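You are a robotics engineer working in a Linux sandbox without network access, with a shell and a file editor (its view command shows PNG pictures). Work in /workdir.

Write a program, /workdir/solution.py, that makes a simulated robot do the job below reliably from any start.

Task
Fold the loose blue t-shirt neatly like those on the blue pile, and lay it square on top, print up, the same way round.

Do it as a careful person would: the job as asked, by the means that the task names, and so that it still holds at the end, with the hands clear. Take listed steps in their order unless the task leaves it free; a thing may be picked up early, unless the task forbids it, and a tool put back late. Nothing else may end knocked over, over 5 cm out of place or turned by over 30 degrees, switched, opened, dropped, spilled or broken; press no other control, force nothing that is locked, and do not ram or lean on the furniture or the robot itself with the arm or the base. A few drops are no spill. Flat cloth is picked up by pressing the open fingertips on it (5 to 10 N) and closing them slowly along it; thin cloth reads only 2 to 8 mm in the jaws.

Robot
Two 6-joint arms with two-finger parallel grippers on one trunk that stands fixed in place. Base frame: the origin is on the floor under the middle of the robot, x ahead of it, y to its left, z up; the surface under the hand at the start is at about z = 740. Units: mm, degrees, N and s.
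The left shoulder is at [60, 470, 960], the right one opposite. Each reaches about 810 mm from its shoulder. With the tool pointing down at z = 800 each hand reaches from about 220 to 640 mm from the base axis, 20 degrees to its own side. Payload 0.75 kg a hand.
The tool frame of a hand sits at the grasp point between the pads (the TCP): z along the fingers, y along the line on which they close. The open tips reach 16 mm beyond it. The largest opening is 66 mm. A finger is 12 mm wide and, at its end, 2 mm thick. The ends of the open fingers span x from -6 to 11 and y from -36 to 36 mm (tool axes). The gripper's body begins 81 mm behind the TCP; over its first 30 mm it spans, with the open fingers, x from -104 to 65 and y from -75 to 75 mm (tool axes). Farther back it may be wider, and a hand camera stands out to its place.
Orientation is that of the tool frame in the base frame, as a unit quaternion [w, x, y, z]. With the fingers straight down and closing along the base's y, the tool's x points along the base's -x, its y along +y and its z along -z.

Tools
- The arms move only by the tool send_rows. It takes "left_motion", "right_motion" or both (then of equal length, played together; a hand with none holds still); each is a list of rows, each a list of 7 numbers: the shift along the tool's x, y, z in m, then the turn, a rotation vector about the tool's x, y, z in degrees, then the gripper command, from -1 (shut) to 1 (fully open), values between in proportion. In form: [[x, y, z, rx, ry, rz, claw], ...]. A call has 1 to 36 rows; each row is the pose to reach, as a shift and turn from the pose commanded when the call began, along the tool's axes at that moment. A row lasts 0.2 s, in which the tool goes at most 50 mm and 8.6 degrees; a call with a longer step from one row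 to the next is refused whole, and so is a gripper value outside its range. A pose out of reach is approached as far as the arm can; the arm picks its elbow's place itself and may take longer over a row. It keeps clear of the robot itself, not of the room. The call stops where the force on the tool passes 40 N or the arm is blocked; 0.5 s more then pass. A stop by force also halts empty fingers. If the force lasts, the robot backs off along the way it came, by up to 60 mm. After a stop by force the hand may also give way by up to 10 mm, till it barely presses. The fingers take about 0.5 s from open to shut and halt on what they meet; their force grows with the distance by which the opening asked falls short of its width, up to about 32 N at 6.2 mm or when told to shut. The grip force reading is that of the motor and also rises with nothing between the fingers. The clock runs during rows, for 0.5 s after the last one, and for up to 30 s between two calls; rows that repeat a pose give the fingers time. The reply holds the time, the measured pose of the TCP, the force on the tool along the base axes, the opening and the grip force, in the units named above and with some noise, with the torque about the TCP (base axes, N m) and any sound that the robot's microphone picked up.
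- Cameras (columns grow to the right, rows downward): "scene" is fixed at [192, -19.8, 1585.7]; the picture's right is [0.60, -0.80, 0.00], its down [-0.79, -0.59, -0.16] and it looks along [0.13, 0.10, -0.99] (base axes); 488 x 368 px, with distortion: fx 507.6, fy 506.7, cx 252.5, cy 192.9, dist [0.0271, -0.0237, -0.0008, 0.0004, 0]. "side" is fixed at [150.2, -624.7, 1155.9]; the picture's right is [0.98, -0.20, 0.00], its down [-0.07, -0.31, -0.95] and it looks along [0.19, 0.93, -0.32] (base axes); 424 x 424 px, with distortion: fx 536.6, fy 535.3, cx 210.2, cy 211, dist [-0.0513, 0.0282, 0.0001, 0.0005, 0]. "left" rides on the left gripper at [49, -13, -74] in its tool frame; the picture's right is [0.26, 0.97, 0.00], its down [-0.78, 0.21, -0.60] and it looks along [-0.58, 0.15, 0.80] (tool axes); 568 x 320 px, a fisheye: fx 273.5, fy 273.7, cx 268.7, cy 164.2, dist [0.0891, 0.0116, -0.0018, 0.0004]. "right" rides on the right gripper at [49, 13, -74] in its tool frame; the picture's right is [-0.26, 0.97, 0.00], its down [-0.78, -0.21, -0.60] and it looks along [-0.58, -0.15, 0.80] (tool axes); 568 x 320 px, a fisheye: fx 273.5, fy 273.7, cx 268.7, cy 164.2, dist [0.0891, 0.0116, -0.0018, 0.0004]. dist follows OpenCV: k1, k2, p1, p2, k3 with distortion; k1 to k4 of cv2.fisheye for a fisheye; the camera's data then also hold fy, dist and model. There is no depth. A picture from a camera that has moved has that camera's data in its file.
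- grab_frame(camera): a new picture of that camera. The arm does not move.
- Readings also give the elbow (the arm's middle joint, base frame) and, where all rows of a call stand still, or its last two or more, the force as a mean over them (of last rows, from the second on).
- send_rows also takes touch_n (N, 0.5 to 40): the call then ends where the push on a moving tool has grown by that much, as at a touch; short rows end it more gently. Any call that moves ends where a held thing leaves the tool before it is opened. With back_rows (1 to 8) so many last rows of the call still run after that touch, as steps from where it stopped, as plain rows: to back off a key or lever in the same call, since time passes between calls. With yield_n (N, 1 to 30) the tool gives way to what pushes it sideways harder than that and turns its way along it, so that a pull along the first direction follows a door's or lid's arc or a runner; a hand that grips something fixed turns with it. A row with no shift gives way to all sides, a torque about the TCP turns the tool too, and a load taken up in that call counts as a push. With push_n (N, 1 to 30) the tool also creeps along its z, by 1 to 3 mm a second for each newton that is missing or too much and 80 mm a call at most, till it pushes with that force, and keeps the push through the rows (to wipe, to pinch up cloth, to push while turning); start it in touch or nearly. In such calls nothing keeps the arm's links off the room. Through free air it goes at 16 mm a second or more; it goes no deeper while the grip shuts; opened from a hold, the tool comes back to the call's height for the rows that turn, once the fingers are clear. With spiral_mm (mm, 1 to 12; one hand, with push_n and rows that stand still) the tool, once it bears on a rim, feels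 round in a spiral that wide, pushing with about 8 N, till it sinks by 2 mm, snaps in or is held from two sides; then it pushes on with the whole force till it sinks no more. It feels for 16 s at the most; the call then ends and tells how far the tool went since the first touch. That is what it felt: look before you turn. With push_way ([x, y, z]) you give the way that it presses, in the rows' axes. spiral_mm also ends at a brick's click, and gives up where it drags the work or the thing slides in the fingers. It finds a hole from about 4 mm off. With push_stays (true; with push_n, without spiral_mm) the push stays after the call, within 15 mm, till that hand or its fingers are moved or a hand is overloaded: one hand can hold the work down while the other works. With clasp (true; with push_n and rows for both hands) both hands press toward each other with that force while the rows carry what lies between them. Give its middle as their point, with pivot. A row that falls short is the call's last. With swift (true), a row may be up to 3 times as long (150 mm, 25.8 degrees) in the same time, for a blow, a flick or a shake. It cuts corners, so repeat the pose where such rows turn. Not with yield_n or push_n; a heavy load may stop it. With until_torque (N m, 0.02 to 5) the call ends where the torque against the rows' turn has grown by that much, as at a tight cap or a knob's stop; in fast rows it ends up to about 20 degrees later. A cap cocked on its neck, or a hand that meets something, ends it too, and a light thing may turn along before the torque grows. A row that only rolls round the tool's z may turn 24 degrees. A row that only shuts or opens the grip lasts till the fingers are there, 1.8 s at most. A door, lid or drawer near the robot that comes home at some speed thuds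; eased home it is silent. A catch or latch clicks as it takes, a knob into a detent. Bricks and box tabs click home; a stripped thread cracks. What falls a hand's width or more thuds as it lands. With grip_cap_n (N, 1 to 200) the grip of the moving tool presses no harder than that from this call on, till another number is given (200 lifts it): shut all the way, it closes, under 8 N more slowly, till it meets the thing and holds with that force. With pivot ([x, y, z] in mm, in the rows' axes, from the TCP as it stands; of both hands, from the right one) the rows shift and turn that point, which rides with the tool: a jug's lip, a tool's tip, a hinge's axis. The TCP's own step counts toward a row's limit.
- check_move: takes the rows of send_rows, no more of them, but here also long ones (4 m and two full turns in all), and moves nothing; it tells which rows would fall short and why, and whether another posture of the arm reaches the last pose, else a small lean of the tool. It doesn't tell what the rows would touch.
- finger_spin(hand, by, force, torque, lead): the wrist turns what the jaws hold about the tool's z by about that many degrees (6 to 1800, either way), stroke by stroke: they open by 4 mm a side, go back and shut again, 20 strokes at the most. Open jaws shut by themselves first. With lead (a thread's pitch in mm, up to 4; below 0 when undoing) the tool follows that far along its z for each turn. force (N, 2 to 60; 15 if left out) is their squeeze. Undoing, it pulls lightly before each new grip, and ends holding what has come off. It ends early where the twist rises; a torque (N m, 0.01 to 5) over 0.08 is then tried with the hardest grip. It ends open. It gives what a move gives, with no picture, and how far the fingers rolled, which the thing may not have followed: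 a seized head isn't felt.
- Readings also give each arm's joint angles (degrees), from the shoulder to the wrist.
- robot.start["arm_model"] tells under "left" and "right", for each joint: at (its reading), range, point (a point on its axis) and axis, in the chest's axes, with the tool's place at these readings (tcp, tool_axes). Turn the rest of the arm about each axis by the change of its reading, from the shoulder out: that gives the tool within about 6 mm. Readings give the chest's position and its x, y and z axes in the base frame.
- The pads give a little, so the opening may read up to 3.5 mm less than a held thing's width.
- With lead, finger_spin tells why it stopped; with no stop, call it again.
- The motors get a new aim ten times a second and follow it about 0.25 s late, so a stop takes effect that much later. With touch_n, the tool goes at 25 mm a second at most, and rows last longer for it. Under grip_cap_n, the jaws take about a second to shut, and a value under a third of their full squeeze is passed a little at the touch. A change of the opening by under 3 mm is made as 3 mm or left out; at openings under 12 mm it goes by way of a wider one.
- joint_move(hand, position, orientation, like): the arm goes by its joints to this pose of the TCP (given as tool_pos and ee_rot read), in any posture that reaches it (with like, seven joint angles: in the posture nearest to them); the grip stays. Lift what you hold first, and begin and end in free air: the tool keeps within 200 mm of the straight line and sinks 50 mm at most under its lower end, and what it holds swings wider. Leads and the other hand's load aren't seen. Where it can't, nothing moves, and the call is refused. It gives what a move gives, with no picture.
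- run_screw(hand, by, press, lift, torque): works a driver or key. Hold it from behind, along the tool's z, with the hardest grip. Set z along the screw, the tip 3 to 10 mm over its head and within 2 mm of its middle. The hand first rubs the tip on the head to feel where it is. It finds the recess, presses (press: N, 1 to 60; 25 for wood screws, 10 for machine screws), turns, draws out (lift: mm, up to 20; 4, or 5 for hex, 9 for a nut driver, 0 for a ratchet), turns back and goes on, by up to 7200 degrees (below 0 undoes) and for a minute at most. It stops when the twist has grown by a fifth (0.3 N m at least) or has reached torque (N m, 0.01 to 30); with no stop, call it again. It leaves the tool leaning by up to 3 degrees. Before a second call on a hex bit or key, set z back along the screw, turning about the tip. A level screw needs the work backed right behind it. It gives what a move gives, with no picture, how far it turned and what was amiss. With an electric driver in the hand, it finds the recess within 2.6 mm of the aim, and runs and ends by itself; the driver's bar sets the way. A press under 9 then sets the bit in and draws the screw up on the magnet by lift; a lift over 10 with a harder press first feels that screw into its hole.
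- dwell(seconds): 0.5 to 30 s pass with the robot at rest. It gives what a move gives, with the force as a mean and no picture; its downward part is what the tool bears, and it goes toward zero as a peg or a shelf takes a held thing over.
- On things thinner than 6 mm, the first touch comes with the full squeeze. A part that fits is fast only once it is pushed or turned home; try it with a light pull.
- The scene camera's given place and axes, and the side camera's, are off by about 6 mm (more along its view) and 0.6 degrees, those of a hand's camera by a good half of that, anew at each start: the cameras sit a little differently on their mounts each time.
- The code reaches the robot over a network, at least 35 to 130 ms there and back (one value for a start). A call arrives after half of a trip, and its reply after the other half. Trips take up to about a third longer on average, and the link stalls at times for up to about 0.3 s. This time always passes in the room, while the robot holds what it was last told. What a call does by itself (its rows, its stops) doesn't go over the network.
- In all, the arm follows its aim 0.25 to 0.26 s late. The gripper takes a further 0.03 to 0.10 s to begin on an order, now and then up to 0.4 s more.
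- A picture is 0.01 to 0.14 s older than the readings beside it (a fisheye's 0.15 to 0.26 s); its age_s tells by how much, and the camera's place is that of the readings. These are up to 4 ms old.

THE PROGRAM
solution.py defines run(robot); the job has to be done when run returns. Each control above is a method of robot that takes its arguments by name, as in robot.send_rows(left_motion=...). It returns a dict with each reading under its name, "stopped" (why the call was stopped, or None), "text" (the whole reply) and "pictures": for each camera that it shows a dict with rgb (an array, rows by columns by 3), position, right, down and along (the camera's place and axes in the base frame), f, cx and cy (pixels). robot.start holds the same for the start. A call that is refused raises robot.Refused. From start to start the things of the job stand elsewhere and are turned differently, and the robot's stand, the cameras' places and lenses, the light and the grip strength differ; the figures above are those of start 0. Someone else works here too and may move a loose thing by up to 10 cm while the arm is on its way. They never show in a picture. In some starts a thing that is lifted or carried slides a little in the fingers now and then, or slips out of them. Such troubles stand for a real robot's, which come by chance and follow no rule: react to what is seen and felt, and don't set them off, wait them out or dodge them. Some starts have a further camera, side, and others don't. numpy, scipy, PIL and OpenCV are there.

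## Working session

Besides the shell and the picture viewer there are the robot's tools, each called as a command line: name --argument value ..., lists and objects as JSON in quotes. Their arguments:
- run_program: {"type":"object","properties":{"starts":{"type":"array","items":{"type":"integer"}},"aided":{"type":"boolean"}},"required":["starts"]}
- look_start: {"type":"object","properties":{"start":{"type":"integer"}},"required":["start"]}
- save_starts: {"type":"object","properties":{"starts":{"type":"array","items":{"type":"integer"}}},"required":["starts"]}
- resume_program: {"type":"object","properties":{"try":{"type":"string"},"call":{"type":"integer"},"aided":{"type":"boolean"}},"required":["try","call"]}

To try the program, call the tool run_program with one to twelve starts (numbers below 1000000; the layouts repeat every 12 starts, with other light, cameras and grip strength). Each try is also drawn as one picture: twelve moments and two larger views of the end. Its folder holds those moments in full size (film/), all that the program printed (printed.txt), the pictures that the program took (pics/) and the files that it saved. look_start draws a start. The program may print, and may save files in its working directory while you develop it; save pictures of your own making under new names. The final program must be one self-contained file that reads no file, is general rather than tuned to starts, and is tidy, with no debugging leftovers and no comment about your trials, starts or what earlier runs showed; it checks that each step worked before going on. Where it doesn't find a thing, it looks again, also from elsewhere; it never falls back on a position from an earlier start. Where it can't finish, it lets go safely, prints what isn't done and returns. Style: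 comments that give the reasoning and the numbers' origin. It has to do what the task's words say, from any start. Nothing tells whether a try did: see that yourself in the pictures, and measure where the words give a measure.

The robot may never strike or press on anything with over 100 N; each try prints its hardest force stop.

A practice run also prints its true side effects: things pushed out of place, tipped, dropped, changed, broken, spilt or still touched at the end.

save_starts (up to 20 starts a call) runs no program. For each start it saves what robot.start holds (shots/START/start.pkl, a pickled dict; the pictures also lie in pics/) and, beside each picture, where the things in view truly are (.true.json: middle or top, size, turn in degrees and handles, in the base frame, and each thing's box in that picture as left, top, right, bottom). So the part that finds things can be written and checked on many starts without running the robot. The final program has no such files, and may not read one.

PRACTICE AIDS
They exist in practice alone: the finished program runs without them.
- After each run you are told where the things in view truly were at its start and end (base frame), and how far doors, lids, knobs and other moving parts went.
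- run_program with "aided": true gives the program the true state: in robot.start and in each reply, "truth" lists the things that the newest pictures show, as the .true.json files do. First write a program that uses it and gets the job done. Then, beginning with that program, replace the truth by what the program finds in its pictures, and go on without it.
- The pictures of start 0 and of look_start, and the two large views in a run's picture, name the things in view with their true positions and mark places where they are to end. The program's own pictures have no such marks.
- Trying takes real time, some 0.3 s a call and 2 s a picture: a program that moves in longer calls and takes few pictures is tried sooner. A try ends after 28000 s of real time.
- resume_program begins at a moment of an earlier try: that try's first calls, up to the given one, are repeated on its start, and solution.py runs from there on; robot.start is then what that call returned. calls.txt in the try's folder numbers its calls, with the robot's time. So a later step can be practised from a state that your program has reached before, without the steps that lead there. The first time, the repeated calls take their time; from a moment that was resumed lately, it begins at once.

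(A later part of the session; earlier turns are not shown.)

View /workdir/m.png

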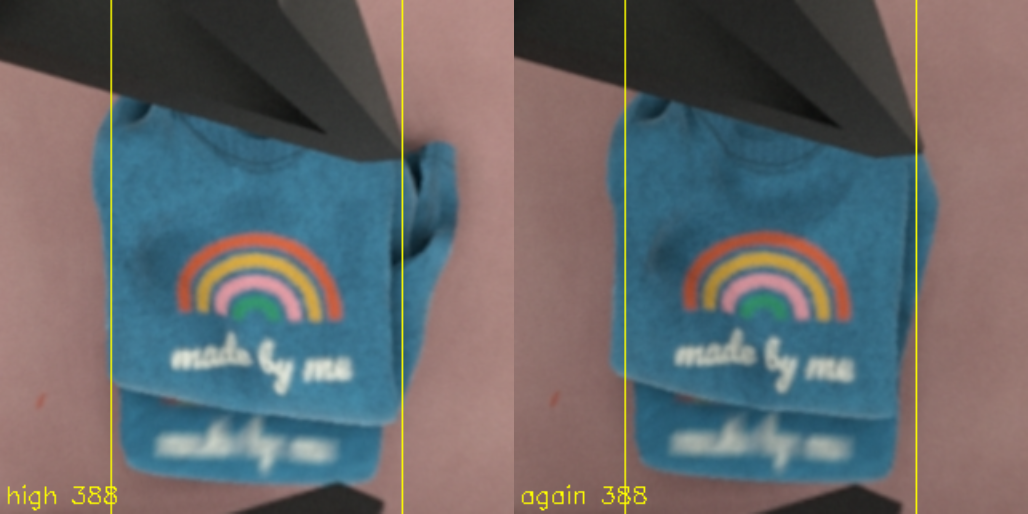

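View /workdir/m1.png

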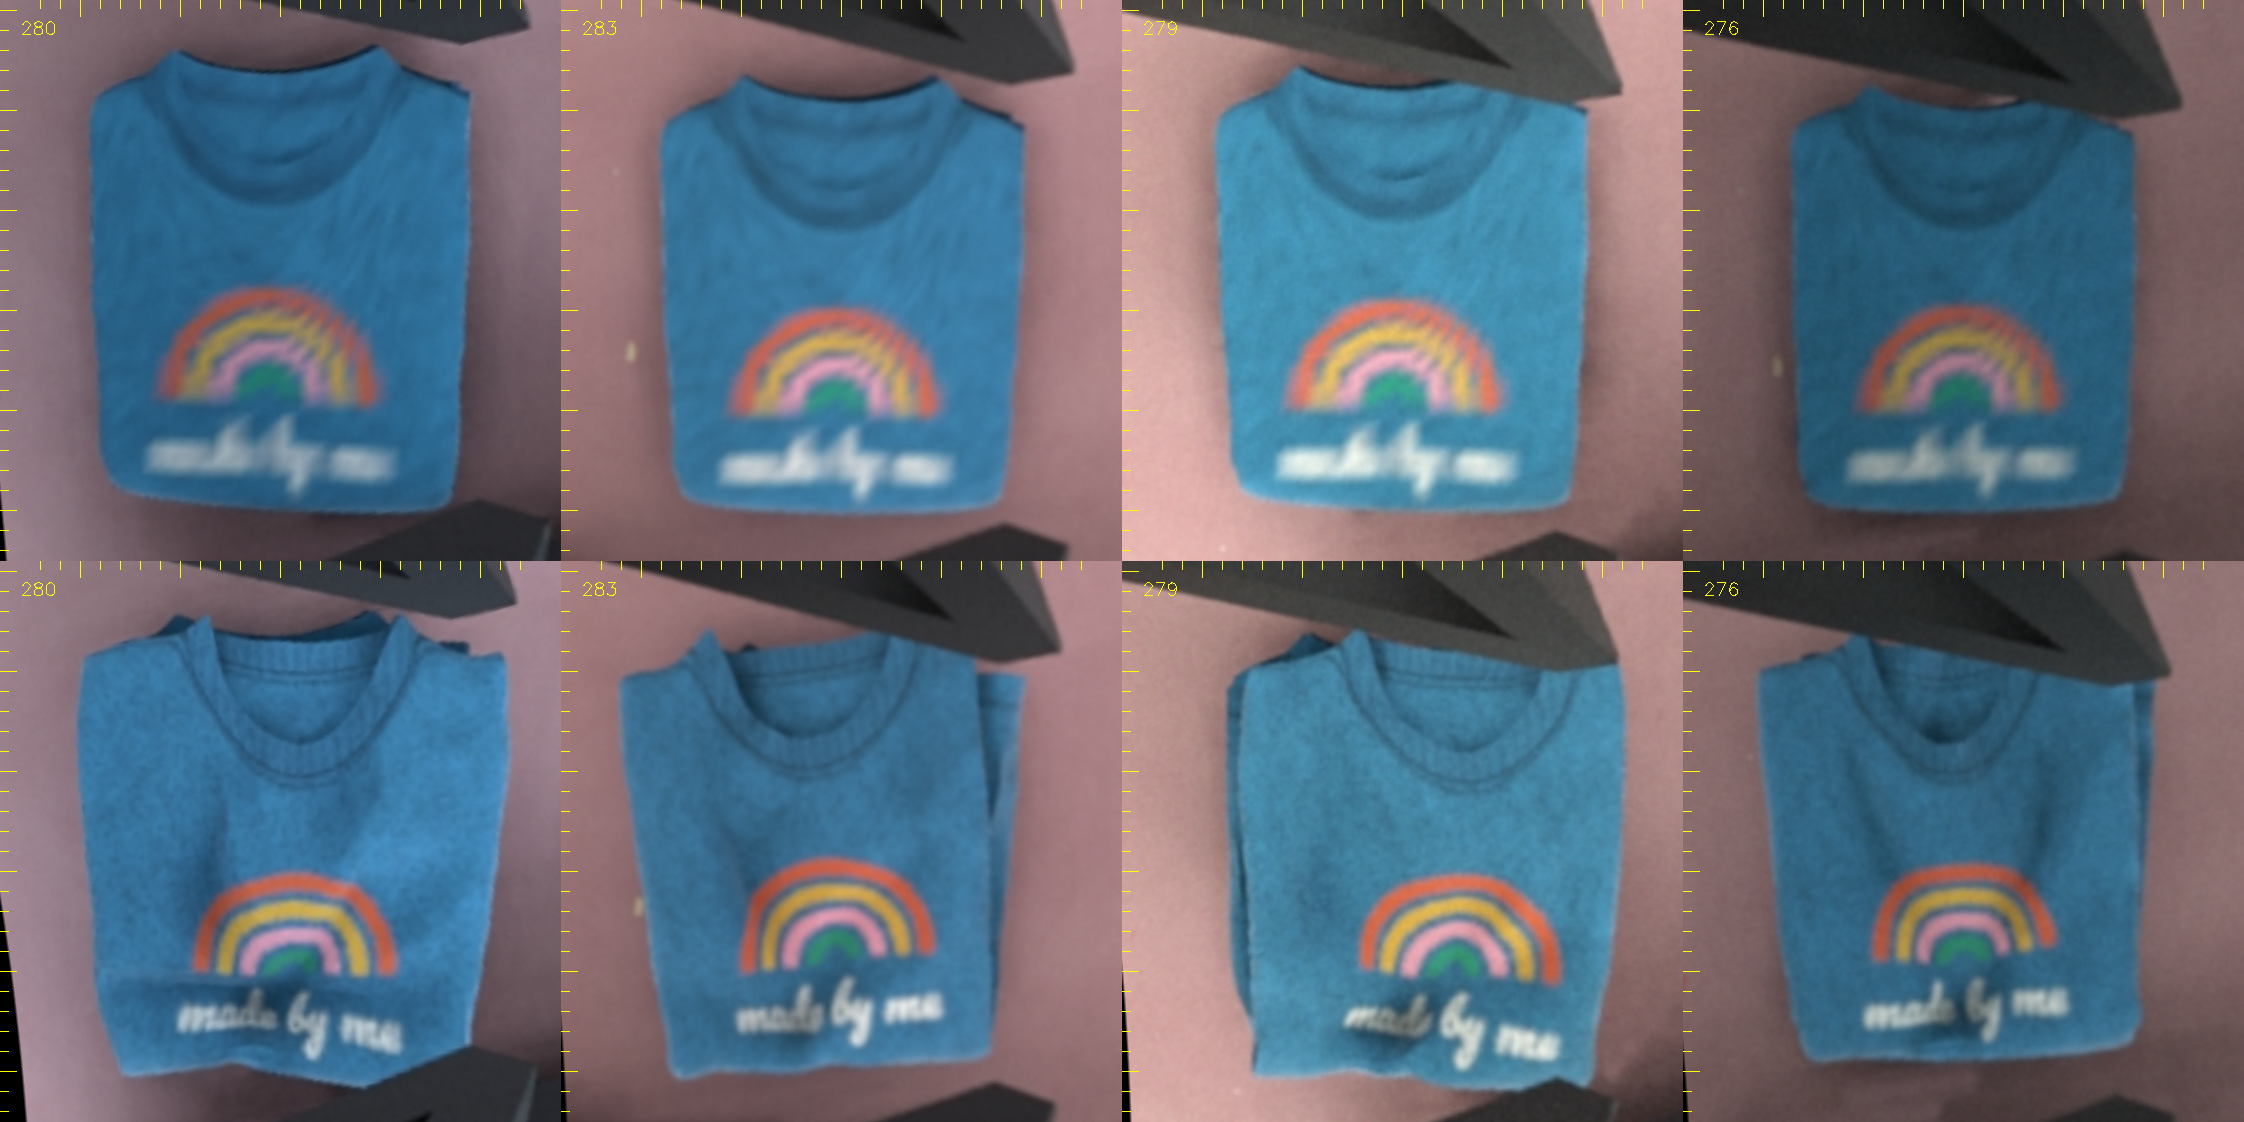

